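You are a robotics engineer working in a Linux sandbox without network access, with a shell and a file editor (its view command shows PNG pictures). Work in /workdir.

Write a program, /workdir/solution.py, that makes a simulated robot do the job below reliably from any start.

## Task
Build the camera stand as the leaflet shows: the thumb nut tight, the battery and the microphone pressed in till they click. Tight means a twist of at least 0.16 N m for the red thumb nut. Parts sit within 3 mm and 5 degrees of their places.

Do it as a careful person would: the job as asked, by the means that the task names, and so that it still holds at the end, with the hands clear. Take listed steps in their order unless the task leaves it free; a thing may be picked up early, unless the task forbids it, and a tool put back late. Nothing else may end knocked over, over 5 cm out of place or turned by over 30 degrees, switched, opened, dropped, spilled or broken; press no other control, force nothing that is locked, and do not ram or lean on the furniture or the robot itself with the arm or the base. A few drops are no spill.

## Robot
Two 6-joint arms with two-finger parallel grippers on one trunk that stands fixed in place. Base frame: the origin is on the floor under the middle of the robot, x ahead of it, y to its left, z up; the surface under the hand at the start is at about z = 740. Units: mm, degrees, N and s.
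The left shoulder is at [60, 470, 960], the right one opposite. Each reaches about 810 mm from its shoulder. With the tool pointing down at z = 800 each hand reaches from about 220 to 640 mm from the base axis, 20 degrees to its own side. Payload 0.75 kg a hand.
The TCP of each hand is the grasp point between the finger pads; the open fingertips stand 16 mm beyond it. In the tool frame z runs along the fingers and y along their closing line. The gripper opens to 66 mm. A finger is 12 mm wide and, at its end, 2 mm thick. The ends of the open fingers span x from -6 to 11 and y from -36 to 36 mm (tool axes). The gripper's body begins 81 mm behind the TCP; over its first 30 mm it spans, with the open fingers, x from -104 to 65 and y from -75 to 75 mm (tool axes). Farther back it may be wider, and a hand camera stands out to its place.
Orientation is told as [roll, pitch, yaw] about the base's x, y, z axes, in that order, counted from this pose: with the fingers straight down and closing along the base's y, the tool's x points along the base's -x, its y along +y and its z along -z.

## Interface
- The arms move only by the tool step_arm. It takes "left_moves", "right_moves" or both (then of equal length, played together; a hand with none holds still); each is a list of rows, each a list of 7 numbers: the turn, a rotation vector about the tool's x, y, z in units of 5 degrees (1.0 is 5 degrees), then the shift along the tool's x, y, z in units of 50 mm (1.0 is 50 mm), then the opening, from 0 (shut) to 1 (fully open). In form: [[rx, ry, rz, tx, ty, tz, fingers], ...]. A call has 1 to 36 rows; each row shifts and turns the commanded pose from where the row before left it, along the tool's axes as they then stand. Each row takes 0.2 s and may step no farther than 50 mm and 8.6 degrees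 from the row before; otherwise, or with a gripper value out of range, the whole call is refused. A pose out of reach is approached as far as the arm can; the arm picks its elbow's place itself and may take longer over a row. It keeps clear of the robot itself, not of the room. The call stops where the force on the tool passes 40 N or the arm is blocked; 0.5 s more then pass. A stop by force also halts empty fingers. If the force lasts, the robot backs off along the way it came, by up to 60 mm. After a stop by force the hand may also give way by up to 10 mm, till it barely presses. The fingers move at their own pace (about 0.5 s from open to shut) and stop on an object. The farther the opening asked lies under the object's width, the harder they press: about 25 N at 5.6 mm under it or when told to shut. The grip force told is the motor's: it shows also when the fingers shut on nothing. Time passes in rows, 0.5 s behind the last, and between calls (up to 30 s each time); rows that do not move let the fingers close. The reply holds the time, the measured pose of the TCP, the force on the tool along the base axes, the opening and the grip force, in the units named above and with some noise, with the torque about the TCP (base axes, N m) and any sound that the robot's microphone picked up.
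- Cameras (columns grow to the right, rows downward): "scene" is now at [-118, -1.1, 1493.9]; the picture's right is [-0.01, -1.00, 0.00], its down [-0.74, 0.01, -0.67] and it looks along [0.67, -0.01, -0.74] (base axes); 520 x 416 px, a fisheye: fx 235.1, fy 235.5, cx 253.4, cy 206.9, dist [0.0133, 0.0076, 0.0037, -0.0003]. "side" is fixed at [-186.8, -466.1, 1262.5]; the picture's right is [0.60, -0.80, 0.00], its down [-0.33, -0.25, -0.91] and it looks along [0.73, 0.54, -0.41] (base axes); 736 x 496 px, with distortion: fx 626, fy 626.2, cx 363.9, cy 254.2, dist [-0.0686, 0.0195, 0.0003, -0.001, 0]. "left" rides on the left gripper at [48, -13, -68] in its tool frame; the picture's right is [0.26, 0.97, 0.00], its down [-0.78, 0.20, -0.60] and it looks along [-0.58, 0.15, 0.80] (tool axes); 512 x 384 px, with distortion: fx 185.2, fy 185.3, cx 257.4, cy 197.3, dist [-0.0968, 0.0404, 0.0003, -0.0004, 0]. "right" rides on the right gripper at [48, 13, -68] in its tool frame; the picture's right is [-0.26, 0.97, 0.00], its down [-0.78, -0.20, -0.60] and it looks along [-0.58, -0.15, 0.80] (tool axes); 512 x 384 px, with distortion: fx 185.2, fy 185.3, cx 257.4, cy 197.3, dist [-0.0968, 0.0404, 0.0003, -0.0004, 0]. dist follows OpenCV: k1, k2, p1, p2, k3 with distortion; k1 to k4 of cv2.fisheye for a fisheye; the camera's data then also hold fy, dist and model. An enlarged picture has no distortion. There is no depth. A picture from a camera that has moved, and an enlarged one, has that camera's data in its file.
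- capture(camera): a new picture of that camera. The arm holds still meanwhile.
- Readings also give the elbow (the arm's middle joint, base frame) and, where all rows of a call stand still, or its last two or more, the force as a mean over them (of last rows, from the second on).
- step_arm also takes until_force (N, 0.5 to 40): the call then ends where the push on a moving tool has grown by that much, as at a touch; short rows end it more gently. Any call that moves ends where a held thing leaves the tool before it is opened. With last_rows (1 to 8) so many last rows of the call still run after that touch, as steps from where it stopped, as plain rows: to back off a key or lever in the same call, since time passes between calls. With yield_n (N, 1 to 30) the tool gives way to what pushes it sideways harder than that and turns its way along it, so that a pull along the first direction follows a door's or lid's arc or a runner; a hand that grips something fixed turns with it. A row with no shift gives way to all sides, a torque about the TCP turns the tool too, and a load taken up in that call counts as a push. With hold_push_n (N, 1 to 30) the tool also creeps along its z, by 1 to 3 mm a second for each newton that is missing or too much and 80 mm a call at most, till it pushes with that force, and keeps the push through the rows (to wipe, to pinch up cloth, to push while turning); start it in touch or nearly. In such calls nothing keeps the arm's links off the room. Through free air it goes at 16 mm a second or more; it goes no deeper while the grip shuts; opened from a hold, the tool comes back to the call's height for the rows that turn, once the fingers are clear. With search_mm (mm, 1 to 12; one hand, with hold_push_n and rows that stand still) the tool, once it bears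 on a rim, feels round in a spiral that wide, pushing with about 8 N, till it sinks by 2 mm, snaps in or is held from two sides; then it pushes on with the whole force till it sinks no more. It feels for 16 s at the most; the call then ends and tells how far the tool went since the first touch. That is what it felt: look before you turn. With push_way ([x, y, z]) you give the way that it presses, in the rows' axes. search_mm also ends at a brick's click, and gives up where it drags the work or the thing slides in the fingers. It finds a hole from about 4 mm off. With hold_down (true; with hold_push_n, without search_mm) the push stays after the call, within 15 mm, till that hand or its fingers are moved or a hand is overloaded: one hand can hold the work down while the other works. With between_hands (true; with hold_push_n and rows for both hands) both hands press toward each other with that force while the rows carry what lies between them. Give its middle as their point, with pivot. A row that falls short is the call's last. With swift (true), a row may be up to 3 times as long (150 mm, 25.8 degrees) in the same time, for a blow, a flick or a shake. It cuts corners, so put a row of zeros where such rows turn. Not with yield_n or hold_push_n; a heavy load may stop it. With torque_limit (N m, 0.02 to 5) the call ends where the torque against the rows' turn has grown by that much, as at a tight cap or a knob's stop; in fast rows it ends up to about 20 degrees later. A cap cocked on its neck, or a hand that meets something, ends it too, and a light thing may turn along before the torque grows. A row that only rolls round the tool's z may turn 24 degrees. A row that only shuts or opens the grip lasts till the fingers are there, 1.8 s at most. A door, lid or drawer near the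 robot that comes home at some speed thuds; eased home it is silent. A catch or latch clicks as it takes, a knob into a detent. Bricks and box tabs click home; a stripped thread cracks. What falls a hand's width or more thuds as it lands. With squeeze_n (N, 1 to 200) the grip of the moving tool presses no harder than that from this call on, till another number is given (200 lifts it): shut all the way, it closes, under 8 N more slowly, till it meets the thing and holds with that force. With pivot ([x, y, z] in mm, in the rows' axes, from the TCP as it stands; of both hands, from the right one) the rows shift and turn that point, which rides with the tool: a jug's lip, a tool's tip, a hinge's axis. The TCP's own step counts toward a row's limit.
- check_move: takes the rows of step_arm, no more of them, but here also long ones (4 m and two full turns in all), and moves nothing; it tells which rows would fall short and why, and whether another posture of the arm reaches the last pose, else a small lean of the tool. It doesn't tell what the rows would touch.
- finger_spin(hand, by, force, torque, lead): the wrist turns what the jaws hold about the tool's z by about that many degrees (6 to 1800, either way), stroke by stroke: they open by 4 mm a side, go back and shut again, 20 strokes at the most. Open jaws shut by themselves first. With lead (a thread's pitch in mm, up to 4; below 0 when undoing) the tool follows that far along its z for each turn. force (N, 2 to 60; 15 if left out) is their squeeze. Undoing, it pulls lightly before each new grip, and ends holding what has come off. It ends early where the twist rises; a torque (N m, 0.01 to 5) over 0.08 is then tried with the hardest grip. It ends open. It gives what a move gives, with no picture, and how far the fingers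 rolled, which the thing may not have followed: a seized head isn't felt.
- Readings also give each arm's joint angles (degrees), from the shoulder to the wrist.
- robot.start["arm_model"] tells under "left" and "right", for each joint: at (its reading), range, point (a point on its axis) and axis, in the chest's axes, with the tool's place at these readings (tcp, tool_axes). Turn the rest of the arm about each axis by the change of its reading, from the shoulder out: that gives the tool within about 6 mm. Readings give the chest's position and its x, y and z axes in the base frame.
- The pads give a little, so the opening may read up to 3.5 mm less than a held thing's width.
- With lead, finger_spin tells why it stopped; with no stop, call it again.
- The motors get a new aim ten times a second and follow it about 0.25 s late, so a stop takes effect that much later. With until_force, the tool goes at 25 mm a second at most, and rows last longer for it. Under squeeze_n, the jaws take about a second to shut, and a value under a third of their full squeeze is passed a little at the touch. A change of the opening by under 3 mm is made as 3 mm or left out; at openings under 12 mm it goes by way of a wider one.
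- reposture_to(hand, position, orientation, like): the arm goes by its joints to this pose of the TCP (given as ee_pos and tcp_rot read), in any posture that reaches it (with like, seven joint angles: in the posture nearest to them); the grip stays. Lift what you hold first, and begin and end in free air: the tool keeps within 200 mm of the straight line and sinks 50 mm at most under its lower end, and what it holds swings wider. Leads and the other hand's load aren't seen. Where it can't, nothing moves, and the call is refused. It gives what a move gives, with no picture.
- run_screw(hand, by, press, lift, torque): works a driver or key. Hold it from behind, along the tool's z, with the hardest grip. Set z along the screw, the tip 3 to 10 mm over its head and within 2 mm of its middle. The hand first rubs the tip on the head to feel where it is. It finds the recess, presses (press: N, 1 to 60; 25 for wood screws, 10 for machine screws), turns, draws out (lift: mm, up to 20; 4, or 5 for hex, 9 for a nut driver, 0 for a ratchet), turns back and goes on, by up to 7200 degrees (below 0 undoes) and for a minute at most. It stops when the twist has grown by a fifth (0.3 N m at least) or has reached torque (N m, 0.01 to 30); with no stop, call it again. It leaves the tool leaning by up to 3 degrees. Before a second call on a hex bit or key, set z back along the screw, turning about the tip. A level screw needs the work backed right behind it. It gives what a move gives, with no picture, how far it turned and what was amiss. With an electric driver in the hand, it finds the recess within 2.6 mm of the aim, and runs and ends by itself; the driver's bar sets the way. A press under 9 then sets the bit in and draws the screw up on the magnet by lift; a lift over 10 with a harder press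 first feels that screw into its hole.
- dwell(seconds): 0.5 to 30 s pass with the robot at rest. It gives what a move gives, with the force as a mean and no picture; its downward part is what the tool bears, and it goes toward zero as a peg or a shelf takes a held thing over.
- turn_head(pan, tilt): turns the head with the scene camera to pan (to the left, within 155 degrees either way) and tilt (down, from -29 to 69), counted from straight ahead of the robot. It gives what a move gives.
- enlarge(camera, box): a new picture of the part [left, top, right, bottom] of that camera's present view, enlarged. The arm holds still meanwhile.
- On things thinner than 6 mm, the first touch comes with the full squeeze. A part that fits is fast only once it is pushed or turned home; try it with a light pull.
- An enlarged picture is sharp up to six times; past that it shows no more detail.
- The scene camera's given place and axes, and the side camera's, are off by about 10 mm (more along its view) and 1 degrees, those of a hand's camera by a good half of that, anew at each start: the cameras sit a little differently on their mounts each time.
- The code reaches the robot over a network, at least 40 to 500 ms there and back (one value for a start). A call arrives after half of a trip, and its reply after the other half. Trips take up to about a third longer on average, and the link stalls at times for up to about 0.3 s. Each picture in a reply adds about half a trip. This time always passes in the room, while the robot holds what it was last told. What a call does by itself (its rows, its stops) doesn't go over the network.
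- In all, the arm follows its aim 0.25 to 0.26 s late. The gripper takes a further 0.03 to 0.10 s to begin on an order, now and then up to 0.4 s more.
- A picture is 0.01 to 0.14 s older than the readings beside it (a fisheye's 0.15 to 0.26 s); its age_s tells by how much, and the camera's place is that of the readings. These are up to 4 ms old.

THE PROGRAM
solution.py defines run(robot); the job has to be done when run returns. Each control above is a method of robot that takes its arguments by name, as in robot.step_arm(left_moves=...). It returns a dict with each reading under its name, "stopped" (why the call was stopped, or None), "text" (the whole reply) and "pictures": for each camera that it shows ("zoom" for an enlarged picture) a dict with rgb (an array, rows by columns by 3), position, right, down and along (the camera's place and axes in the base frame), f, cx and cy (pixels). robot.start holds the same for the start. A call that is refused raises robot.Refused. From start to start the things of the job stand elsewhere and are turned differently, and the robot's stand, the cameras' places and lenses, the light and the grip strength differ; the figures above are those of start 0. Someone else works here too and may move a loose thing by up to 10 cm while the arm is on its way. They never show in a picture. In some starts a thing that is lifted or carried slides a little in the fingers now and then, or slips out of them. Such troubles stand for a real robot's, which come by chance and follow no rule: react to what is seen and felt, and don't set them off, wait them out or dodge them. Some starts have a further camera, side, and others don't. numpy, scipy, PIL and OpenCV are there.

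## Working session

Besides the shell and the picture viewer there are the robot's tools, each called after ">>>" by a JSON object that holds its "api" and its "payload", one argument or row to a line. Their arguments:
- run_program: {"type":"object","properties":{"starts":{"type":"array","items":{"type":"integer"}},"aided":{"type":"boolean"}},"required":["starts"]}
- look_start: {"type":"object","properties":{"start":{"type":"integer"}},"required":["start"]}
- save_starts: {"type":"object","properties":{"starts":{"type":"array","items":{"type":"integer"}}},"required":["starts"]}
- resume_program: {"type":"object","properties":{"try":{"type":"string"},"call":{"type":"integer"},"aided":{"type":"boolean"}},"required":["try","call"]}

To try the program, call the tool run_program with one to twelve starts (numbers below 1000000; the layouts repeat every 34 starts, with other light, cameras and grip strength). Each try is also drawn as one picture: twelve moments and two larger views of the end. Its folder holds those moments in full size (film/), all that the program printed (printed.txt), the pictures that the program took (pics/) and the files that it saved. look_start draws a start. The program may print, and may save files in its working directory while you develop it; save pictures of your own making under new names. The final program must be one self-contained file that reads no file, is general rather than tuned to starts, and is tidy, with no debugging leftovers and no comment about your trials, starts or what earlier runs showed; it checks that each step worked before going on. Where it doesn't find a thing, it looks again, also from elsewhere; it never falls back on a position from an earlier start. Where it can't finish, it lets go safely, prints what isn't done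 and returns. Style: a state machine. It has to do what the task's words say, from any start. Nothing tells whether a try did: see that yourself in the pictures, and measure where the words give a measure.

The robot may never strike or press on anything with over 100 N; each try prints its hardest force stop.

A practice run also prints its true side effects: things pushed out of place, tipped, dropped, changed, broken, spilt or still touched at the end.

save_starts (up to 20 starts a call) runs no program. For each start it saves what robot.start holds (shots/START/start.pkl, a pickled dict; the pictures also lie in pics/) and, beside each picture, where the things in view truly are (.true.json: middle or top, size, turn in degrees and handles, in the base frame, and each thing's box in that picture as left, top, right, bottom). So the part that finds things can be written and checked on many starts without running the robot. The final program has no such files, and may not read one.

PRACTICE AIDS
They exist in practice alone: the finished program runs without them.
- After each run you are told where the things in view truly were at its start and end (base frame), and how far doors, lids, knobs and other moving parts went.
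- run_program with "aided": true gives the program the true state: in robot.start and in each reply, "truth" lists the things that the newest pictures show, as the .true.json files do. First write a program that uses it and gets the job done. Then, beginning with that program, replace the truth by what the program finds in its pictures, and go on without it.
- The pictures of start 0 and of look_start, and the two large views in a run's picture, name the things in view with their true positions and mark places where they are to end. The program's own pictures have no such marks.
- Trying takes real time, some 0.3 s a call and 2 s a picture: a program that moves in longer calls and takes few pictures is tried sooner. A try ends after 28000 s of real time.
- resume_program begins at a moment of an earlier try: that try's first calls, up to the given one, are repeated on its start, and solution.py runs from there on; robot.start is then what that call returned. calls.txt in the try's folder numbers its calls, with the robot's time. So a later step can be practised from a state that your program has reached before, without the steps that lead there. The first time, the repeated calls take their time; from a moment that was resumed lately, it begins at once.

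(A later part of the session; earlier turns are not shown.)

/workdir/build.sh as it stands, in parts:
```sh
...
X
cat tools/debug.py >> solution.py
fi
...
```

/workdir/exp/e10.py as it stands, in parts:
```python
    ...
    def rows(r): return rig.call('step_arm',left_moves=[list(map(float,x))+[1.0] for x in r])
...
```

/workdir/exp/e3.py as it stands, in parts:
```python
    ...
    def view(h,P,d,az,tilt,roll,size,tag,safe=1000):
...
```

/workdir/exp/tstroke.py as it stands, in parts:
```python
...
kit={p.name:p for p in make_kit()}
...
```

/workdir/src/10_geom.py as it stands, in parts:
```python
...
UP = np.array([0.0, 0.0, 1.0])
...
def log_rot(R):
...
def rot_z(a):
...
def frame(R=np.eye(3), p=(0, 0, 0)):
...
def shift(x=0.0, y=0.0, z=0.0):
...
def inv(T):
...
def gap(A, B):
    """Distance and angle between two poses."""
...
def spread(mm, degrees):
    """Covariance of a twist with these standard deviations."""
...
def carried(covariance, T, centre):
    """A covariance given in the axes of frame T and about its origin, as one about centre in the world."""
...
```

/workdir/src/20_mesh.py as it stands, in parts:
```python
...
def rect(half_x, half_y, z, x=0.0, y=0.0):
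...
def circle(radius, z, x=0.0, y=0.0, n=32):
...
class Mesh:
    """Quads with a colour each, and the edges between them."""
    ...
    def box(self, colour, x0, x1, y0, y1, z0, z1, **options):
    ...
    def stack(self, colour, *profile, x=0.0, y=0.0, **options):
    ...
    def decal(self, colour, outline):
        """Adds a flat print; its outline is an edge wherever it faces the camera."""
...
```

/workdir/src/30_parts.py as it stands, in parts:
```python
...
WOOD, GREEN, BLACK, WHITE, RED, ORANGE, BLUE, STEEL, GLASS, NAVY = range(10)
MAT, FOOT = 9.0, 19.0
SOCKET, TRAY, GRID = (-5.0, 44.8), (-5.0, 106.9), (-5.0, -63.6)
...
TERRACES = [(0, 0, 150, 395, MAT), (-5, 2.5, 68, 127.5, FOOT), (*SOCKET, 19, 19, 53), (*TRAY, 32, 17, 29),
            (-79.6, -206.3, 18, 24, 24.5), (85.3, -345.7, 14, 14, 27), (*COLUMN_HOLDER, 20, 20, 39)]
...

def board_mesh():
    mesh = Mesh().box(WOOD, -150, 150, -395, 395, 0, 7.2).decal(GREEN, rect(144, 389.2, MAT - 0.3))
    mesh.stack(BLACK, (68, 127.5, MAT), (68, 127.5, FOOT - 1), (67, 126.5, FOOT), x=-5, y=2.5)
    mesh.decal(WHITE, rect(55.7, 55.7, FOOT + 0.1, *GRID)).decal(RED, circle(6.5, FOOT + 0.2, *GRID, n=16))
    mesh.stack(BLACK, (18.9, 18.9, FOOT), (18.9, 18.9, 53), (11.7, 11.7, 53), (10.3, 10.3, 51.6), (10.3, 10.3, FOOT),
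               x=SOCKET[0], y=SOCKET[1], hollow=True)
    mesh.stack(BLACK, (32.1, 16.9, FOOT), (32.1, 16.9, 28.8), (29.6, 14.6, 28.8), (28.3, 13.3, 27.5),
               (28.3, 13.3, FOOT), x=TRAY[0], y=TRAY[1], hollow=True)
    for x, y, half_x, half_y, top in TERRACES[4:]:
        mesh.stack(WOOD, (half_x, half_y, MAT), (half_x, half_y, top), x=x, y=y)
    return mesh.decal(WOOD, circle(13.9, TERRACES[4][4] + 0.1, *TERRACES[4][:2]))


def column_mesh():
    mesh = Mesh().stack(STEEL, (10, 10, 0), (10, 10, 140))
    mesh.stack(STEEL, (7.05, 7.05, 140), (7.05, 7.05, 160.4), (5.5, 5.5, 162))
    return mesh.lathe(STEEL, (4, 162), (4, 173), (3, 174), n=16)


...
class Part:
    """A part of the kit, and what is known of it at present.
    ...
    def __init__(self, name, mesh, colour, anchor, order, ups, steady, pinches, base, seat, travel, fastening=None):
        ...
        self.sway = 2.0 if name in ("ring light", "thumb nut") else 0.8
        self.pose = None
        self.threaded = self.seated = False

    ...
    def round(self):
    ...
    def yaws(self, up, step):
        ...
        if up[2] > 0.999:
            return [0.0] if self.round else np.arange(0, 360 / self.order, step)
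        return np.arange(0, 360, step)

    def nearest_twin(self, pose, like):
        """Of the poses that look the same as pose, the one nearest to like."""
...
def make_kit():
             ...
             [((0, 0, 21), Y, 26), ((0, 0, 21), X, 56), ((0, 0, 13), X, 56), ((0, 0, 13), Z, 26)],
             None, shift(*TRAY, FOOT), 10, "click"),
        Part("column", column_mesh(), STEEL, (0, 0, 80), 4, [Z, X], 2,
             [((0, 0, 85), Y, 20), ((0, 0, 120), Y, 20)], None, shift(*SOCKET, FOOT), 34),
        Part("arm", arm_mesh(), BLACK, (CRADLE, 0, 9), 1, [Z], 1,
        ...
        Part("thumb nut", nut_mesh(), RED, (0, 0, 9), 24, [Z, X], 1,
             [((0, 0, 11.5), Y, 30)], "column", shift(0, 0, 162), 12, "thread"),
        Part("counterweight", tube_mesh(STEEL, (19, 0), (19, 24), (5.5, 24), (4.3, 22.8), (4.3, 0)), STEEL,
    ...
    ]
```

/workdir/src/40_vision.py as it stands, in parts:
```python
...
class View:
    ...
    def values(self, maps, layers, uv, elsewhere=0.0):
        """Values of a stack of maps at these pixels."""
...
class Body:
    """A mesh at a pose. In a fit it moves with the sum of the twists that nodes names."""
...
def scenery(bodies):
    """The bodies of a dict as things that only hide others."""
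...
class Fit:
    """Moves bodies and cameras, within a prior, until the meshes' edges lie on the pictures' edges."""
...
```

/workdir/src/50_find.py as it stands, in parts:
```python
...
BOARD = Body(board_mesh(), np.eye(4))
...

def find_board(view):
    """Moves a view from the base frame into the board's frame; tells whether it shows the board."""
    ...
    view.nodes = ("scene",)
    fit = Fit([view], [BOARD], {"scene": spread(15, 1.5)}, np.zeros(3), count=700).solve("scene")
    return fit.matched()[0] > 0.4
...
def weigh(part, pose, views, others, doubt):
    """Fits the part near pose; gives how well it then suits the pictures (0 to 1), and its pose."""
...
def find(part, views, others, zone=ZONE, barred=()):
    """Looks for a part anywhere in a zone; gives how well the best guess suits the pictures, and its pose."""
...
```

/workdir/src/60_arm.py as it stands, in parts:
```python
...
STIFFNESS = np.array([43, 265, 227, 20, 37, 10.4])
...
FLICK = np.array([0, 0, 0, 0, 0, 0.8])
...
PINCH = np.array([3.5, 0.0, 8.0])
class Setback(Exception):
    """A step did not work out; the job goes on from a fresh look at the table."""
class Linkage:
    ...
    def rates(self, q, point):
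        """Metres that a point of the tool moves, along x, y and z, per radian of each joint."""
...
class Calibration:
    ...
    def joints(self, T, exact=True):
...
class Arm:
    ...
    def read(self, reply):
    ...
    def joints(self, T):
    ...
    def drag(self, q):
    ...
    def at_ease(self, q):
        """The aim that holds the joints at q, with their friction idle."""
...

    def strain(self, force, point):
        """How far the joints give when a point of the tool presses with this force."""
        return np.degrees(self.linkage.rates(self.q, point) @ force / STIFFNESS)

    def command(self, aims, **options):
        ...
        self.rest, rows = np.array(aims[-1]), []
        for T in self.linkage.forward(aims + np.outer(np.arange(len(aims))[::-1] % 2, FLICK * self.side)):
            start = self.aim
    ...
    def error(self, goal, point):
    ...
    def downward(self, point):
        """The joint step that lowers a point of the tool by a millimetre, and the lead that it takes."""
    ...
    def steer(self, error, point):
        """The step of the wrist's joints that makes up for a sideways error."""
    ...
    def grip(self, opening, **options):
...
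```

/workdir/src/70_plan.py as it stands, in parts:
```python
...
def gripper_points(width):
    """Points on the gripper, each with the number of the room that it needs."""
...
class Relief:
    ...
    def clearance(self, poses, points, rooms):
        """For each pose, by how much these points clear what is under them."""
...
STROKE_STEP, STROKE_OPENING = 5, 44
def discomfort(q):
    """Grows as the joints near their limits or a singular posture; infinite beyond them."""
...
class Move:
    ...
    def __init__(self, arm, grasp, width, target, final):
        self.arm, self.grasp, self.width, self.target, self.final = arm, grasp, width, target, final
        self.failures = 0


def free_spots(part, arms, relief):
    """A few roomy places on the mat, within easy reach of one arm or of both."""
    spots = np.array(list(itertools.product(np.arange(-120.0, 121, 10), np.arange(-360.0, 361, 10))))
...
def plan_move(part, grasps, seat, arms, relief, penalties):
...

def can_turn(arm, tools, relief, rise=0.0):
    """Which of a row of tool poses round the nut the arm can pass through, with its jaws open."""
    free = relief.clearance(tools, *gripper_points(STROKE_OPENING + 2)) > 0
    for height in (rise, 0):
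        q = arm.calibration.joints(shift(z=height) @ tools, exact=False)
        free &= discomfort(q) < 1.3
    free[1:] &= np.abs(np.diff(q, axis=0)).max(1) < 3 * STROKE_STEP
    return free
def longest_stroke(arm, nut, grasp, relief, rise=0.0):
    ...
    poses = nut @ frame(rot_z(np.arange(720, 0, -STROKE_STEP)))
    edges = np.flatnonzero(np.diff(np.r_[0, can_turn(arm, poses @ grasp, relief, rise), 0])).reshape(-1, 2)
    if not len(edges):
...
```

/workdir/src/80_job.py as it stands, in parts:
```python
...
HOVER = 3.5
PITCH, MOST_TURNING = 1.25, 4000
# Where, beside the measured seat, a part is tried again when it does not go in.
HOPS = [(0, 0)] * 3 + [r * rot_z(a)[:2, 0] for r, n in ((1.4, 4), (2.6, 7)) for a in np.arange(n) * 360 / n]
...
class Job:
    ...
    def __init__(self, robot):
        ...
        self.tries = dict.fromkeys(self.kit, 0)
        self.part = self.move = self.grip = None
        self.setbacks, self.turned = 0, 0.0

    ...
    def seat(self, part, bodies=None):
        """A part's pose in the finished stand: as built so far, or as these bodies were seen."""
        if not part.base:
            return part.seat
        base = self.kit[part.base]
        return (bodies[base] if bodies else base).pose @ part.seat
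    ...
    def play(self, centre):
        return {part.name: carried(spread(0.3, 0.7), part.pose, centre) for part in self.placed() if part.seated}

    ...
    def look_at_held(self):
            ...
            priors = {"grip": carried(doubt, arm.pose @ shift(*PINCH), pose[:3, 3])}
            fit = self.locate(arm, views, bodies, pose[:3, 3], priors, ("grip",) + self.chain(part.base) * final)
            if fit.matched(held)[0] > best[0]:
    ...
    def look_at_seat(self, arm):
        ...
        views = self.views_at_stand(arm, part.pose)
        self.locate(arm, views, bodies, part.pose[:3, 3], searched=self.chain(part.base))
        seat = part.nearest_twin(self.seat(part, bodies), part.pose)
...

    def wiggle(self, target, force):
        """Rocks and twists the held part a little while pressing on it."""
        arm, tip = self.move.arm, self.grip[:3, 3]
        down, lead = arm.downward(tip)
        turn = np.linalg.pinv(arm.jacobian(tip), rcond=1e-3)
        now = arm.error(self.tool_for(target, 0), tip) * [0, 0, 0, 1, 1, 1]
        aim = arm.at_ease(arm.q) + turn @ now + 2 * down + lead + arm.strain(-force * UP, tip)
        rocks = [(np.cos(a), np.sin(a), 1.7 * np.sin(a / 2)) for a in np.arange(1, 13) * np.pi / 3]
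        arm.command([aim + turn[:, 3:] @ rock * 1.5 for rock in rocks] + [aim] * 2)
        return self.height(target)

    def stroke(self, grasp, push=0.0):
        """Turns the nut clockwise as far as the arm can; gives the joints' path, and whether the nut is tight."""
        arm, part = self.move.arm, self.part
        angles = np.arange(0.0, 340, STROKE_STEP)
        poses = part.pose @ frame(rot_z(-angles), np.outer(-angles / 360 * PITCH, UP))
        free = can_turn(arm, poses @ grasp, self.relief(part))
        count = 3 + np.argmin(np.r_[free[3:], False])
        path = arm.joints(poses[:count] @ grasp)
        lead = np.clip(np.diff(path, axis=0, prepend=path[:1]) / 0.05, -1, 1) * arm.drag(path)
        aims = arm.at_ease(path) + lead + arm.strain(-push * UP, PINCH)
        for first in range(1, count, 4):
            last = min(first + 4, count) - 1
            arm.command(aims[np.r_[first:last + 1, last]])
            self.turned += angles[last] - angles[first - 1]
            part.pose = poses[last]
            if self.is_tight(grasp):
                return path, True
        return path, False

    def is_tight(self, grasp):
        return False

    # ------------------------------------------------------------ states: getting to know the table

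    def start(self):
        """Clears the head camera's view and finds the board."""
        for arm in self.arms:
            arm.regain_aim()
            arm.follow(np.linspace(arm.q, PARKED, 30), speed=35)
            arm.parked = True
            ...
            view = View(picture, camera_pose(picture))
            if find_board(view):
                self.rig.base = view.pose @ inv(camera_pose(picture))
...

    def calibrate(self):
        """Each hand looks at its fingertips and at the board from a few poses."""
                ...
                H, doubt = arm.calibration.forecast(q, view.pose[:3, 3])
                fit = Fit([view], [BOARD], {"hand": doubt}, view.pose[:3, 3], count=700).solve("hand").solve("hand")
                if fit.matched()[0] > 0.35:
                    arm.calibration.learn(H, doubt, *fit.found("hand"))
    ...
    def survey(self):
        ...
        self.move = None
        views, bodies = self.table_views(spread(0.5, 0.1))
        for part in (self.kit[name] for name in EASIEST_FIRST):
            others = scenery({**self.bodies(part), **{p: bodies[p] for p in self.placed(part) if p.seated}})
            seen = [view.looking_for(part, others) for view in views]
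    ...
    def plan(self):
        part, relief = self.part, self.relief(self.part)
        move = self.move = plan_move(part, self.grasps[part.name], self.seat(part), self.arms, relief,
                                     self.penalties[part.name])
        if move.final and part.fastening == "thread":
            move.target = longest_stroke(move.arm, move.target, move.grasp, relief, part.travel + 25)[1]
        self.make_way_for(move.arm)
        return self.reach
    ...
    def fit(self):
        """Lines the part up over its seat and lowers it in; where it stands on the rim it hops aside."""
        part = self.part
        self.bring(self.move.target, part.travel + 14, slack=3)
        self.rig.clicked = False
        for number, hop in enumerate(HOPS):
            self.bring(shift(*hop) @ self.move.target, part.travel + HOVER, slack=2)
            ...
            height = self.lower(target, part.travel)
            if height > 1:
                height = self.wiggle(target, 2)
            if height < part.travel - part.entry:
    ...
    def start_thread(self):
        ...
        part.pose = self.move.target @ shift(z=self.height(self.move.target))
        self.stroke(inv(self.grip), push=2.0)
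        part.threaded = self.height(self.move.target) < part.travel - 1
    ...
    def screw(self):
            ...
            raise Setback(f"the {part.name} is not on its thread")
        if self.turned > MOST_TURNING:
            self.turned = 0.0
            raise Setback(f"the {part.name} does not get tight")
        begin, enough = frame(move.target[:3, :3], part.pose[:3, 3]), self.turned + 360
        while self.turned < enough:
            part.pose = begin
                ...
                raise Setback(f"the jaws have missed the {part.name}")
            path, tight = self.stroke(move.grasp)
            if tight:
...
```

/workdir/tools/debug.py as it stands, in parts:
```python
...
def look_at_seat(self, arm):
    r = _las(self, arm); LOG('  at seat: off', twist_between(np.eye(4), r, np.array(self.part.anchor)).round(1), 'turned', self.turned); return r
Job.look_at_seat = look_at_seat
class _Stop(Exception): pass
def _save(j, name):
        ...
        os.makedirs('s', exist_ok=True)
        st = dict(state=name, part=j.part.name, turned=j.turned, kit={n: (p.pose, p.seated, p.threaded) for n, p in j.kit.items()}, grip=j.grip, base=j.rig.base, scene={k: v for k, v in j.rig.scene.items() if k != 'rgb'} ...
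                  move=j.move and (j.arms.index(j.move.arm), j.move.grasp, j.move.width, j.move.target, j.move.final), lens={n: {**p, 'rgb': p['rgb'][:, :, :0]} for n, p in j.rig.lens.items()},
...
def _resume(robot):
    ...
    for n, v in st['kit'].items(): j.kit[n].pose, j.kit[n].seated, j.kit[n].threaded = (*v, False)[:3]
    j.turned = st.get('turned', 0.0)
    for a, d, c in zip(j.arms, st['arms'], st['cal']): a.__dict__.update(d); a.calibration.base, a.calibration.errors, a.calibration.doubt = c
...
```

```bash
cd /workdir && grep -v -E "weigh#0|survey#|fit#" runs/024_start1/log.txt | cut -c1-150 | awk '/  T /||/  T[0-9]/{n++; if (n%4!=0 && $0 !~ /Mroll 0.(1[5-9]|[2-9])/) next} {print}' | head -150
```

```text
   0.0  246 == plan thumb nut call None
   0.0  247   move right w 30 RELAY [-120. -120.    9.] t0.0 y150 tilts 2 0 [ 36.  26. 117.   4.  40.   9.] [  52.   59.   50.    4.   71. -123.]
   0.0  247 == reach thumb nut call None
 426.0  254   weigh#2 thumb nut 0.65 [-178.2 -366.9    0.2] t0.5 y2 moved 0.7 2.0
 426.0  254   weigh#4 thumb nut 0.63 [-178.1 -366.8    0. ] t0.1 y4 moved 0.0 0.0
 431.6  258   weigh#6 thumb nut 0.69 [-179.1 -367.3    1.3] t0.9 y1 moved 1.7 0.9
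 431.6  258   weigh#8 thumb nut 0.68 [-178.3 -367.2    0.2] t0.3 y4 moved 0.0 0.0
 439.2  262   settle r from [ 1.1  0.   0.3 -0.1 -0.1  0.4] to [-0.6 -0.   0.4 -0.2  0.3 -0.1] calls 2
 439.2  262 == grasp thumb nut call 5
 443.6  265 == carry thumb nut call 7
 456.3  277   held: off [-0.   1.6 37.3  1.   0.3  0.8] target moved [0. 0. 0. 0. 0. 0.] grip [-1.   0.2 -0.7  0.9  0.5 -0.3] w 28.8
 456.3  277 == lay thumb nut call 9
 469.4  292     lower z 2.5 1.2 0.9 0.9 0.9 0.8 0.8 | Fz 2 2 8 6 7 12 14
 469.4  292       end [0.2 0.7 0.8] [ 0.2 -0.6  0.2] F [-0.5 -0.7 14.2] M [0.01 0.1  0.01] w 28.8
 475.7  298 == survey thumb nut call 20
 489.4  310 == plan thumb nut call 22
 489.4  310   move left w 30 final tilts 15 15 [ 58.  55.  58. -14.  57.  53.] [ 40.  46.  43. -16.  92.  93.]
 489.4  310 == reach thumb nut call 22
 509.6  320   weigh#12 thumb nut 0.63 [-121.9 -118.1   10.9] t0.9 y145 moved 3.3 0.9
 509.6  320   weigh#14 thumb nut 0.62 [-121.3 -118.1    9.8] t0.2 y144 moved 0.1 0.0
 514.8  324   weigh#16 thumb nut 0.69 [-121.7 -118.3   10.2] t1.0 y150 moved 0.7 0.8
 514.8  324   weigh#18 thumb nut 0.70 [-121.4 -118.3    9.6] t0.4 y147 moved 0.0 0.0
 519.5  326   settle l from [ 0.1  0.3  0.4  0.2  0.  -0. ] to [ 0.1  0.3  0.4  0.2  0.  -0. ] calls 0
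 519.5  326 == grasp thumb nut call 26
 523.9  329 == carry thumb nut call 28
 533.3  338   held: off [ 0.7  4.1 34.7 -1.1  0.8 -0.1] target moved [ 0.5 -2.4  0.1  0.9  0.2 -0. ] grip [-0.5 -0.7 -0.  -0.2  0.6 -0. ] w 28.7
 533.3  338 == fit thumb nut call 30
 539.9  345   held: off [ 0.3  0.6 15.7  0.   0.1  0.4] target moved [-0.4 -0.   0.   0.  -0.2 -0. ] grip [-0.7 -0.5 -0.1 -0.1  0.5 -0.1] w 28.7
 547.6  350   settle l from [-0.3 -0.8 -0.7 -0.  -0.1 -0.4] to [ 0.3  0.2  1.5  0.1 -0.2  0. ] calls 3
 558.6  360     lower z 13.8 14.0 11.2 8.8 8.9 8.9 8.9 8.8 9.0 | Fz 2 0 2 1 -5 4 3 1 7
 558.6  360       end [ 1.5 -0.8  9. ] [-0.4 -0.9  0. ] F [ 7.9 -7.8  7.3] M [0.09 0.28 0.04] w 28.6
 562.2  364     wiggle z 12.9 | Fz 2
 562.2  364       end [-0.1 -2.9 12.9] [-0.4 -0.3 -0.1] F [ 3.4 -2.8  2.5] M [0.18 0.13 0.06] w 28.6
 568.1  373   held: off [-0.3 -1.4 10.6 -0.4  0.1  0.1] target moved [ 0.1  0.4  0.1 -0.2  0.1  0. ] grip [-0.6 -1.  -0.5  0.1  1.3 -0.1] w 28.6
 585.7  386   settle l from [ 0.3  0.3  1.6 -0.  -0.2 -0. ] to [ 0.  -0.7  1.5 -0.3 -0.  -0.4] calls 8
 596.5  397     lower z 12.7 11.2 10.0 8.6 9.9 10.1 8.7 8.6 8.7 | Fz -0 -1 2 3 -4 -1 3 6 8
 596.5  397       end [ 0.8 -1.1  8.7] [-0.4 -0.8 -0.1] F [ 9.2 -7.6  7.8] M [0.1  0.25 0.08] w 28.6
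 600.1  402     wiggle z 12.3 | Fz 7
 600.1  402       end [-0.5 -2.5 12.3] [-0.2 -0.2 -0.5] F [ 4.7 -3.5  7.4] M [0.21 0.11 0.09] w 28.6
 603.5  408   held: off [-1.5  0.3 17.  -0.5 -0.7 -0.5] target moved [ 1.6 -0.4 -0.2  0.2  0.6  0. ] grip [-1.4 -0.7 -2.6  0.6  1.4 -0. ] w 28.6
 615.8  419   settle l from [ 1.6 -0.6 -2.   0.5  0.7  0.5] to [ 0.1  0.  -1.2  0.   0.6 -0.1] calls 6
 625.3  431     lower z 14.4 16.0 11.3 11.6 11.0 12.3 11.7 11.1 | Fz 0 -4 -1 -0 4 -1 3 5
 625.3  431       end [ 0.5 -0.1 11.1] [-0.3 -1.2 -0.2] F [ 10.9 -10.4   5.3] M [0.04 0.23 0.05] w 28.6
 628.9  436     wiggle z 17.5 | Fz -0
 628.9  436       end [-2.  -1.9 17.5] [-0.5 -0.3 -0.2] F [-2.8  3.2 -0.3] M [0.19 0.11 0.05] w 28.6
 632.5  444   held: off [ 2.5 -0.  14.2  0.2  0.8  0.2] target moved [-1.5 -0.   0.   0.  -0.6 -0. ] grip [-0.8 -0.6 -0.5  0.4  1.7  0. ] w 28.6
 648.4  456   settle l from [-1.  -0.2  0.8 -0.2 -0.8 -0.2] to [-0.  -0.7  3.8 -0.2 -1.2 -0.5] calls 8
 656.8  467     lower z 11.3 9.8 9.1 9.0 9.0 9.2 9.3 | Fz -3 -2 -1 3 4 -3 1
 656.8  467       end [-0.2 -0.   9.3] [-0.2  0.9  0.2] F [ 3.2 -2.5  1.3] M [ 0.06  0.06 -0.02] w 28.6
 660.4  471     wiggle z 16.2 | Fz 2
 660.4  471       end [-2.1 -1.1 16.2] [-0.7 -0.2 -0.4] F [ 6.  -6.   2.4] M [0.15 0.07 0.07] w 28.6
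 668.2  479   settle l from [ 0.8  2.2 -0.7  0.7  0.2  0.4] to [ 0.2 -0.1 -0.9  0.1  0.3  0. ] calls 5
 668.2  479   settle l from [ 0.2 -0.1 -1.4  0.1  0.3  0. ] to [ 0.2 -0.1 -1.4  0.1  0.3  0. ] calls 0
 679.1  492     lower z 15.7 11.9 11.2 8.5 8.6 8.6 8.6 8.9 8.9 | Fz 2 1 2 2 -3 -1 2 5 2
 679.1  492       end [ 0.8 -0.6  8.9] [-0.5 -0.9 -0.4] F [-1.8  0.3  2.2] M [-0.04 -0.04 -0.03] w 28.6
 682.8  498     wiggle z 10.0 | Fz 2
 682.8  498       end [-0.8 -1.6 10. ] [-0.4  0.1 -0.1] F [ 4.9 -5.1  2. ] M [0.18 0.14 0.04] w 28.6
 682.8  498 == start_thread thumb nut call 118
 689.9  508   T  80 [ 0.  -0.1 -1.1] lag -0.2 Mz -0.01 Mroll 0.07 w 28.6
 697.1  518   T 160 [ 0.4 -0.3 -1. ] lag -0.2 Mz 0.08 Mroll 0.05 w 28.6
 706.0  526 == take_nut thumb nut call 130
 724.9  533   move left w 30 final tilts 0 0 [ 35.  46.  40.  -1.  95. 163.] [ 35.  46.  40.  -1.  95. 163.]
 724.9  533 == screw thumb nut call 133
 724.9  536   weigh#25 thumb nut 0.67 [ -5.   42.5 189.3] t0.7 y124 moved 7.9 0.3
 724.9  536   weigh#26 thumb nut 0.67 [ -4.9  42.4 189.4] t0.8 y126 moved 1.8 0.8
 724.9  537   weigh#27 thumb nut 0.67 [ -5.   42.4 189.3] t0.6 y125 moved 1.3 0.3
 724.9  537   at seat: off [-0.4 -0.1  8.  -0.2  0.3 -0. ] turned 180.0
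 739.0  547   T 240 [-0.2 -0.7  2.8] lag 0.5 Mz 0.04 Mroll -0.04 w 28.6
 746.3  557   T 320 [ 0.3 -0.4  2.8] lag 0.7 Mz 0.06 Mroll -0.06 w 28.6
 753.4  566   T 400 [-1.1 -0.3  2.7] lag 0.7 Mz 0.04 Mroll -0.03 w 28.6
 760.7  576   T 480 [-0.6  0.7  5.4] lag 0.5 Mz 0.02 Mroll -0.02 w 28.6
 791.0  599   T 550 [ 0.7 -0.5  2.9] lag 0.1 Mz 0.03 Mroll -0.03 w 28.6
 798.2  609   T 630 [0.9 0.1 2.8] lag 0.3 Mz 0.07 Mroll -0.06 w 28.7
 805.3  619   T 710 [-0.7 -0.7  3. ] lag 0.2 Mz 0.07 Mroll -0.07 w 28.6
 812.6  629   T 790 [-0.2  0.5  2.7] lag 0.2 Mz 0.05 Mroll -0.04 w 28.6
 837.6  644 == screw thumb nut call 182
 837.6  648   weigh#29 thumb nut 0.66 [ -4.6  42.2 187. ] t0.4 y157 moved 5.7 0.9
 837.6  648   weigh#30 thumb nut 0.66 [ -4.5  42.2 187. ] t0.4 y157 moved 0.5 0.4
 837.6  648   weigh#31 thumb nut 0.66 [ -4.5  42.2 187. ] t0.4 y157 moved 0.5 0.9
 837.6  648   at seat: off [-0.1  0.4  5.7  0.3  0.8 -0. ] turned 840.0
 846.3  653   T 860 [-0.4 -0.2  1.6] lag 0.7 Mz 0.04 Mroll -0.03 w 28.8
 853.4  662   T 940 [1.  0.  0.5] lag 0.5 Mz 0.03 Mroll -0.02 w 28.8
 860.6  671   T1020 [-0.4 -0.5  0.7] lag 0.7 Mz 0.06 Mroll -0.06 w 28.8
 867.8  681   T1100 [-1.4 -0.5  0.7] lag 0.5 Mz 0.02 Mroll -0.01 w 28.8
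 874.6  690   T1170 [-0.3 -0.3  2. ] lag 0.6 Mz 0.03 Mroll -0.03 w 28.8
 908.1  712   T1250 [-0.7 -0.5  0.8] lag 0.3 Mz 0.07 Mroll -0.06 w 28.6
 915.2  720   T1330 [-0.1  0.3  0.7] lag 0.2 Mz 0.02 Mroll -0.03 w 28.6
 922.7  728   T1410 [-1.2  0.3  1. ] lag 0.6 Mz 0.06 Mroll -0.05 w 28.6
 929.8  735   T1490 [-0.8  0.8  2.3] lag 0.2 Mz 0.02 Mroll -0.02 w 28.6
 951.0  745 == screw thumb nut call 232
 951.0  748   weigh#33 thumb nut 0.66 [ -4.1  42.3 184.6] t0.4 y155 moved 3.4 0.9
 951.0  748   weigh#34 thumb nut 0.66 [ -4.1  42.2 184.7] t0.3 y155 moved 0.5 0.3
 951.0  748   weigh#35 thumb nut 0.66 [ -4.1  42.2 184.7] t0.4 y155 moved 0.3 0.9
 951.0  748   at seat: off [-0.1  0.1  3.4  0.4  0.8  0. ] turned 1500.0
 962.9  757   T1560 [-0.2  0.5  2.1] lag 0.1 Mz 0.03 Mroll -0.02 w 28.6
 970.0  765   T1640 [ 1.2 -0.4  2.2] lag 0.4 Mz 0.00 Mroll 0.01 w 28.6
 977.1  774   T1720 [-1.5 -0.9  2.3] lag 0.1 Mz 0.04 Mroll -0.03 w 28.6
 984.4  783   T1800 [-0.8  0.3  2.3] lag 0.2 Mz 0.02 Mroll -0.02 w 28.6
1016.1  800   T1870 [-0.7 -0.6  2.2] lag -0.0 Mz 0.00 Mroll -0.00 w 28.8
1023.3  808   T1950 [ 0.1 -0.2  2.1] lag 0.3 Mz 0.02 Mroll -0.01 w 28.8
1030.5  816   T2030 [-0.4 -0.5  2.1] lag 0.2 Mz 0.07 Mroll -0.06 w 28.8
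1037.7  823   T2110 [-0.5  0.4  1.9] lag 0.3 Mz 0.04 Mroll -0.03 w 28.8
1062.8  838 == screw thumb nut call 281
1062.8  840   weigh#37 thumb nut 0.62 [ -4.1  42.3 182.4] t0.1 y154 moved 1.1 1.0
1062.8  841   weigh#38 thumb nut 0.63 [ -4.   42.3 182.6] t0.4 y156 moved 0.2 0.4
1062.8  841   weigh#39 thumb nut 0.62 [ -4.1  42.3 182.5] t0.2 y155 moved 0.4 1.0
1062.8  841   at seat: off [-0.2  0.1  1.2  0.5  1.  -0. ] turned 2160.0
1071.1  846   T2180 [0.1 0.1 1.4] lag 2.3 Mz 0.40 Mroll -0.39 w 28.6
1076.5  853     ! step_arm stopped in row 4 (left hand): the held thing left the tool; the commanded pose is now the measured one
1078.0  853 PRINT Setback: the left arm was stopped: stopped in row 4 (left hand): the held thing left the tool; the commanded pose is now the measure
1078.0  853 == recover thumb nut call 288
1085.0  856 == survey thumb nut call 291
1096.9  866 == take_nut thumb nut call 294
1116.8  872   move left w 30 final tilts 0 0 [ 35.  46.  41.  -1.  94. 163.] [ 35.  46.  41.  -1.  94. 163.]
1116.8  872 == screw thumb nut call 297
1116.8  875   weigh#42 thumb nut 0.67 [ -0.9  42.2 181.6] t1.8 y123 moved 0.2 0.2
1116.8  875   weigh#43 thumb nut 0.65 [ -0.9  42.2 181.6] t1.9 y124 moved 3.2 1.9
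1116.8  876   weigh#44 thumb nut 0.65 [ -0.7  42.4 181.8] t2.5 y123 moved 0.5 1.7
1116.8  876   at seat: off [ 0.1  0.1  0.1 -0.1 -0.2  0. ] turned 2240.0
1126.0  881   T2260 [ 0.3 -1.1  0.6] lag 1.2 Mz 0.31 Mroll -0.31 w 28.6
1130.1  887     ! step_arm stopped in row 5 (left hand): the held thing left the tool; the commanded pose is now the measured one
1132.0  887 PRINT Setback: the left arm was stopped: stopped in row 5 (left hand): the held thing left the tool; the commanded pose is now the measure
1132.0  887 == recover thumb nut call 303
1139.0  891 == survey thumb nut call 306
1150.9  901   find battery 0.26 [ -80.8 -519.6   26.8] t77.8 y79
1150.9  902 == take_nut thumb nut call 309
1171.9  908   move left w 30 final tilts 0 0 [ 35.  47.  39.  -1.  95. 163.] [ 35.  47.  39.  -1.  95. 163.]
1171.9  908 == screw thumb nut call 312
1171.9  911   weigh#47 thumb nut 0.63 [  5.7  42.6 182.3] t1.1 y125 moved 1.3 4.0
1171.9  912   weigh#48 thumb nut 0.64 [  5.8  42.5 182.3] t1.0 y125 moved 6.8 1.0
1171.9  912   weigh#49 thumb nut 0.63 [  5.7  42.6 182.1] t0.8 y125 moved 1.5 4.0
1171.9  912   at seat: off [ 0.5  1.4  0.8 -3.7  2.4  0. ] turned 2300.0
1199.0  927   T2325 [0.7 0.2 1.9] lag 1.8 Mz 0.31 Mroll -0.30 w 28.4
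1223.3  951   T2400 [ 0.8 -2.5  1.2] lag 2.0 Mz 0.30 Mroll -0.29 w 28.6
1240.3  967   T2465 [ 1.  -2.6  1.1] lag 2.2 Mz 0.32 Mroll -0.32 w 28.6
1242.2  972     ! step_arm stopped in row 5 (left hand): the held thing left the tool; the commanded pose is now the measured one
1244.1  972 PRINT Setback: the left arm was stopped: stopped in row 5 (left hand): the held thing left the tool; the commanded pose is now the measure
1244.1  972 == recover thumb nut call 351
1250.7  976 == survey thumb nut call 354
1262.6  989   find battery 0.21 [ -41.  -480.7   14.2] t92.9 y-138
1262.6  989 == take_nut thumb nut call 357
1284.0  998   move left w 30 final tilts 22 22 [ 42.  53.  31. -24.  99.  98.] [ 42.  53.  31. -24.  99.  98.]
1284.0  998 == screw thumb nut call 360
1284.0 1001   weigh#52 thumb nut 0.69 [ -2.2  41.  183.2] t1.9 y54 moved 1.4 1.1
1284.0 1001   weigh#53 thumb nut 0.70 [ -2.2  41.  183.1] t1.7 y54 moved 8.3 1.7
1284.0 1001   weigh#54 thumb nut 0.69 [ -2.2  41.  183.2] t1.9 y54 moved 1.5 1.1
1284.0 1001   at seat: off [-0.  -0.2  1.3  0.1  1.   0. ] turned 2485.0
1297.7 1012   T2545 [7.6 6.1 1.9] lag 1.0 Mz 0.39 Mroll -0.23 w 28.8
1305.2 1022   T2625 [7.9 7.6 1.2] lag 1.2 Mz 0.45 Mroll -0.28 w 28.6
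1322.9 1042 PRINT Setback: something is in the way of the left hand.
```

```bash
cd /workdir
grep -E "T21[0-9]0|T22" runs/024_start1/log.txt | cut -c1-120
python3 - <<'X'
def sub(f,a,b,n=1):
    s=open(f).read(); assert s.count(a)>=1,(f,a); open(f,'w').write(s.replace(a,b) if n==0 else s.replace(a,b,n))
P='src/30_parts.py'
s=open(P).read()
a=s.index('def board_mesh'); b=s.index('def column_mesh')
s=s[:a]+'''def board_mesh():
    mesh = Mesh().box(WOOD, -150, 150, -395, 395, 0, 7.2).decal(GREEN, rect(144, 389.2, MAT - 0.3))
    for x, y, half_x, half_y, top in TERRACES[4:]:
        mesh.stack(WOOD, (half_x, half_y, MAT), (half_x, half_y, top), x=x, y=y)
    return mesh.decal(WOOD, circle(13.9, TERRACES[4][4] + 0.1, *TERRACES[4][:2]))


def foot_mesh():
    mesh = Mesh().stack(BLACK, (68, 127.5, MAT), (68, 127.5, FOOT - 1), (67, 126.5, FOOT), x=-5, y=2.5)
    mesh.decal(WHITE, rect(55.7, 55.7, FOOT + 0.1, *GRID)).decal(RED, circle(6.5, FOOT + 0.2, *GRID, n=16))
    mesh.stack(BLACK, (18.9, 18.9, FOOT), (18.9, 18.9, 53), (11.7, 11.7, 53), (10.3, 10.3, 51.6), (10.3, 10.3, FOOT),
               x=SOCKET[0], y=SOCKET[1], hollow=True)
    return mesh.stack(BLACK, (32.1, 16.9, FOOT), (32.1, 16.9, 28.8), (29.6, 14.6, 28.8), (28.3, 13.3, 27.5),
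                      (28.3, 13.3, FOOT), x=TRAY[0], y=TRAY[1], hollow=True)


'''+s[b:]
s=s.replace('''    return [
        Part("battery"''','''    return [
        Part("foot", foot_mesh(), BLACK, (-5, 2.5, FOOT), 1, [Z], 1, [], None, np.eye(4), 0),
        Part("battery"''').replace('None, shift(*TRAY, FOOT)','"foot", shift(*TRAY, FOOT)').replace('None, shift(*SOCKET, FOOT)','"foot", shift(*SOCKET, FOOT)').replace('shift(0, 0, 162), 12, "thread"','shift(0, 0, 162.4), 11.6, "thread"')
s=s.replace('''        self.pose = None
        self.threaded''','''        self.play = spread(0.3, 0.7) if base else spread((0.7, 0.7, 0.05), (0.05, 0.05, 0.3))
        self.pose = None
        self.threaded''')
open(P,'w').write(s)
sub('src/50_find.py','''def find_board(view):''','''def find_board(view, bodies):''')
sub('src/50_find.py','Fit([view], [BOARD], {"scene": spread(15','Fit([view], bodies, {"scene": spread(15')
sub('src/60_arm.py','FLICK * self.side','-FLICK * self.side')
J='src/80_job.py'
sub(J,'''        self.part = self.move = self.grip = None
''','''        self.foot = self.kit["foot"]
        self.foot.pose, self.foot.seated = self.foot.seat, True
        self.part = self.move = self.grip = None
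''')
sub(J,'''        if not part.base:
            return part.seat
''','')
sub(J,'carried(spread(0.3, 0.7), part.pose, centre) for','carried(part.play, part.pose, centre) for')
sub(J,'if find_board(view):','if find_board(view, list(self.bodies().values())):')
sub(J,'''                fit = Fit([view], [BOARD], {"hand": doubt}, view.pose[:3, 3], count=700).solve("hand").solve("hand")
''','''                fit = Fit([view], [BOARD, Body(self.foot.mesh, self.foot.pose)], {"hand": doubt}, view.pose[:3, 3],
                          count=500).solve("hand").solve("hand")
''')
sub(J,'("grip",) + self.chain(part.base) * final','("grip",) + self.chain(part.base)[1:] * final')
sub(J,'searched=self.chain(part.base))','searched=self.chain(part.base)[1:])')
sub(J,'''        views, bodies = self.table_views(spread(0.5, 0.1))
''','''        views, bodies = self.table_views(spread(0.5, 0.1))
        self.follow_foot(views, bodies)
''')
sub(J,'''    def calibrate(self):''','''    def follow_foot(self, views, bodies):
        """Brings the stand's pose up to date if its foot has been shifted on the mat."""
        foot = self.foot
        others = scenery({part: body for part, body in bodies.items() if part not in (None, foot)})
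        score, pose = weigh(foot, bodies[foot].pose, views, others, foot.play)
        if score < 0.55:
            better, found = find(foot, views, [], zone=(-110, 110, -130, 130))
            if better > score + 0.1:
                pose = found
        distance, angle = gap(foot.pose, pose)
        if distance > 1.5 or angle > 0.6:
            foot.pose = frame(rot_z(log_rot(pose[:3, :3])[2]), pose[:3, 3] * [1, 1, 0])
            for part in self.placed(foot):
                if part.seated or part.threaded:
                    part.pose = bodies[part].pose = part.nearest_twin(self.seat(part), part.pose)
            bodies[foot].pose = foot.pose

    def calibrate(self):''')
sub(J,'''        if move.final and part.fastening == "thread":
            move.target = longest_stroke(move.arm, move.target, move.grasp, relief, part.travel + 25)[1]
''','')
sub(J,'''        part, relief = self.part, self.relief(self.part)
        move = self.move = plan_move(part, self.grasps[part.name], self.seat(part), self.arms, relief,
                                     self.penalties[part.name])
        self.make_way_for(move.arm)''','''        part = self.part
        self.move = plan_move(part, self.grasps[part.name], self.seat(part), self.arms, self.relief(part),
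                              self.penalties[part.name])
        self.make_way_for(self.move.arm)''')
s=open(J).read()
a=s.index('    def wiggle('); b=s.index('    # ------------------------------------------------------------ states: getting')
s=s[:a]+'''    def wiggle(self, target, force):
        """Rubs and twists the held part a little with the wrist, while pressing on it."""
        arm, tip = self.move.arm, self.grip[:3, 3]
        down, lead = arm.downward(tip)
        aim = arm.at_ease(arm.q) + 2 * down + lead + arm.strain(-force * UP, tip)
        aim += arm.steer(arm.error(self.tool_for(target, self.height(target)), tip), tip)
        rubs = [arm.steer([1.5 * np.cos(a), 1.5 * np.sin(a), 0, 0, 0, 2.5 * np.sin(a / 2)], tip)
                for a in np.arange(1, 13) * np.pi / 3]
        arm.command([aim + rub for rub in rubs] + [aim] * 2)
        return self.height(target)

    def stroke(self, grasp, push, most=340):
        """Turns the nut clockwise as far as the arm can; gives the joints' path, and whether the nut is tight.

        The twist is the torque's rise over what it was at the same point of earlier strokes."""
        arm, part, begin = self.move.arm, self.part, self.part.pose

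        def turned_by(angle):
            return begin @ frame(rot_z(-angle), np.multiply.outer(-angle / 360 * PITCH, UP))

        angles = np.arange(0.0, most, STROKE_STEP)
        free = can_turn(arm, turned_by(angles) @ grasp, self.relief(part))
        angles = angles[:3 + np.argmin(np.r_[free[3:], False])]
        path = arm.joints(turned_by(angles) @ grasp)
        lead = np.clip(np.gradient(path, axis=0) / 0.15, -1, 1) * arm.drag(path)
        aims = arm.at_ease(path) + lead + arm.strain(-push * UP, PINCH, path)
        earlier, angle, rise = np.array(self.move.torques).reshape(-1, 2), 0.0, 0.0
        while angle < angles[-1] and rise < TIGHT:
            careful = self.to_turn < CAREFUL_FROM or rise > 0.15
            step = np.clip((TIGHT + 0.05 - rise) / ROLL_STIFFNESS, 0.7, 2.0) if careful else 30.0
            step = min(step, angles[-1] - angle)
            ticks = angle + step * np.minimum(np.arange(1, step / STROKE_STEP + 2) * STROKE_STEP / step, 1)
            arm.command(np.array([np.interp(ticks, angles, joint) for joint in aims.T]).T)
            angle, self.to_turn = angle + step, self.to_turn - step
            part.pose = turned_by(angle)
            alike = earlier[np.abs(earlier[:, 0] - angle) < 31]
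            usual = np.average(alike[:, 1], weights=32 - np.abs(alike[:, 0] - angle)) if len(alike) else 0.08
            rise = arm.torque[2] - usual
            if rise < 0.15:
                self.move.torques.append((angle, arm.torque[2]))
        return path, rise >= TIGHT

'''+s[b:]
s=s.replace('''            if height > 1:
                height = self.wiggle(target, 2)''','''            if height > part.travel - part.entry:
                height = self.wiggle(target, 2)''')
s=s.replace("self.stroke(inv(self.grip), push=2.0)","self.to_turn = THREAD\n        self.stroke(inv(self.grip), push=2.0, most=95)")
s=s.replace('''        if self.turned > MOST_TURNING:
            self.turned = 0.0
            raise Setback(f"the {part.name} does not get tight")
        begin, enough = frame(move.target[:3, :3], part.pose[:3, 3]), self.turned + 360
        while self.turned < enough:''','''        self.to_turn = np.clip(self.to_turn, *((offset[2] + np.array([-1.5, 1.0])) * 360 / PITCH))
        move.looks += 1
        if move.looks > 14:
            raise Setback(f"the {part.name} does not get tight")
        begin, enough = frame(move.target[:3, :3], part.pose[:3, 3]), self.to_turn - 360
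        while self.to_turn > enough:''')
s=s.replace("self.stroke(move.grasp)","self.stroke(move.grasp, push=5.0)").replace("self.setbacks, self.turned = 0, 0.0","self.setbacks, self.to_turn = 0, THREAD")
s=s.replace("PITCH, MOST_TURNING = 1.25, 4000\n","""# The nut: its pitch, the length of its thread and the last stretch of it (degrees), and the twist that it gets.
PITCH, THREAD, CAREFUL_FROM, TIGHT = 1.25, 2160.0, 150.0, 0.25
ROLL_STIFFNESS = np.radians(STIFFNESS[5])
""")
open(J,'w').write(s)
sub('src/70_plan.py','        self.failures = 0\n','        self.failures, self.looks, self.torques = 0, 0, []\n')
sub('src/70_plan.py','''def can_turn(arm, tools, relief, rise=0.0):
    """Which of a row of tool poses round the nut the arm can pass through, with its jaws open."""
    free = relief.clearance(tools, *gripper_points(STROKE_OPENING + 2)) > 0
    for height in (rise, 0):
        q = arm.calibration.joints(shift(z=height) @ tools, exact=False)
        free &= discomfort(q) < 1.3
''','''def can_turn(arm, tools, relief):
    """Which of a row of tool poses round the nut the arm can pass through, with its jaws open."""
    q = arm.calibration.joints(tools, exact=False)
    free = (relief.clearance(tools, *gripper_points(STROKE_OPENING + 2)) > 0) & (discomfort(q) < 1.2) & (q[:, 2] > 36)
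''')
sub('src/70_plan.py','relief, rise=0.0):\n    """How far','relief):\n    """How far')
sub('src/70_plan.py','poses @ grasp, relief, rise), 0]','poses @ grasp, relief), 0]')
sub('src/60_arm.py','''    def strain(self, force, point):
        """How far the joints give when a point of the tool presses with this force."""
        return np.degrees(self.linkage.rates(self.q, point) @ force / STIFFNESS)''','''    def strain(self, force, point, q=None):
        """How far the joints give when a point of the tool presses with this force."""
        return np.degrees(self.linkage.rates(self.q if q is None else q, point) @ force / STIFFNESS)''')
D='tools/debug.py'
sub(D,"turned=j.turned","to_turn=j.to_turn"); sub(D,"j.turned = st.get('turned', 0.0)","j.to_turn = st.get('to_turn', 2160 - st.get('turned', 0.0))"); sub(D,"'turned', self.turned","'to turn %.0f' % self.to_turn")
sub(D,"class _Stop(","""_stroke = Job.stroke
def stroke(self, grasp, *a, **k):
    arm = self.move.arm; c = arm.command; rows = []; begin = self.part.pose; t0 = self.to_turn
    def command(*b, **kk):
        c(*b, **kk); D = inv(begin) @ arm.pose @ inv(grasp); rows.append((-np.degrees(np.arctan2(D[1, 0], D[0, 0])) % 360, arm.torque[2], *(begin[:3, :3] @ D[:3, 3])))
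    arm.command = command
    try: return _stroke(self, grasp, *a, **k)
    finally:
        del arm.command; R = np.array(rows).reshape(-1, 5)
        if len(R): LOG('    stroke %.0f>%.0f' % (t0, self.to_turn), 'xyz', R[:, 2:].min(0).round(1), R[:, 2:].max(0).round(1), 'w', arm.width, 'Mz', ' '.join('%.0f' % (100 * r[1]) for r in R[-24:]), 'at', R[-5:, 0].round(1) if R[-1, 1] > .25 else '')
Job.stroke = stroke
class _Stop(""")
X
OMP_NUM_THREADS=1 python3 exp/tstroke.py | cut -c1-40; ./build.sh dev none 4
```

```text
1037.7  823   T2110 [-0.5  0.4  1.9] lag 0.3 Mz 0.04 Mroll -0.03 w 28.8
1039.5  825   T2130 [0.1 0.1 2.1] lag 0.3 Mz 0.03 Mroll -0.03 w 28.8
1041.5  828   T2150 [-0.4  0.3  2.4] lag 0.2 Mz 0.02 Mroll -0.01 w 28.8
1042.8  829   T2160 [-0.4  0.6  2.3] lag 1.0 Mz 0.14 Mroll -0.14 w 28.8
1071.1  846   T2180 [0.1 0.1 1.4] lag 2.3 Mz 0.40 Mroll -0.39 w 28.6
1072.9  848   T2200 [-0.6 -2.1  1.6] lag 2.3 Mz 0.36 Mroll -0.36 w 28.8
1074.7  850   T2220 [-2.9 -4.9  1.6] lag 1.3 Mz 0.27 Mroll -0.27 w 28.4
1076.5  852   T2240 [ -9.8 -11.7   1.7] lag -0.5 Mz 0.11 Mroll -0.11 w 20.4
1126.0  881   T2260 [ 0.3 -1.1  0.6] lag 1.2 Mz 0.31 Mroll -0.31 w 28.6
1127.8  883   T2280 [-0.2 -3.2  0.6] lag 1.5 Mz 0.38 Mroll -0.37 w 28.6
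423 -40 -1 tilt 38 camup -0.6 155 [ 65. 
423 60 -1 tilt 0 camup 0.0 330 [ 45.  32
423 160 -1 tilt 8 camup 0.1 335 [ 36.  1
473 -40 -1 tilt 38 camup -0.6 120 [ 60. 
473 60 -1 tilt 0 camup 0.0 330 [ 42.  42
473 160 -1 tilt 0 camup 0.0 335 [ 33.  2
523 -40 -1 tilt 45 camup -0.7 100 [ 57. 
523 60 -1 tilt 22 camup -0.4 140 [ 46.  
523 160 -1 tilt 0 camup 0.0 330 [ 30.  3
573 -40 -1 tilt 45 camup -0.7 65 [ 50.  
573 60 -1 tilt 45 camup -0.7 125 [ 48.  
573 160 -1 tilt 30 camup -0.5 165 [ 38. 
2286 solution.py
```

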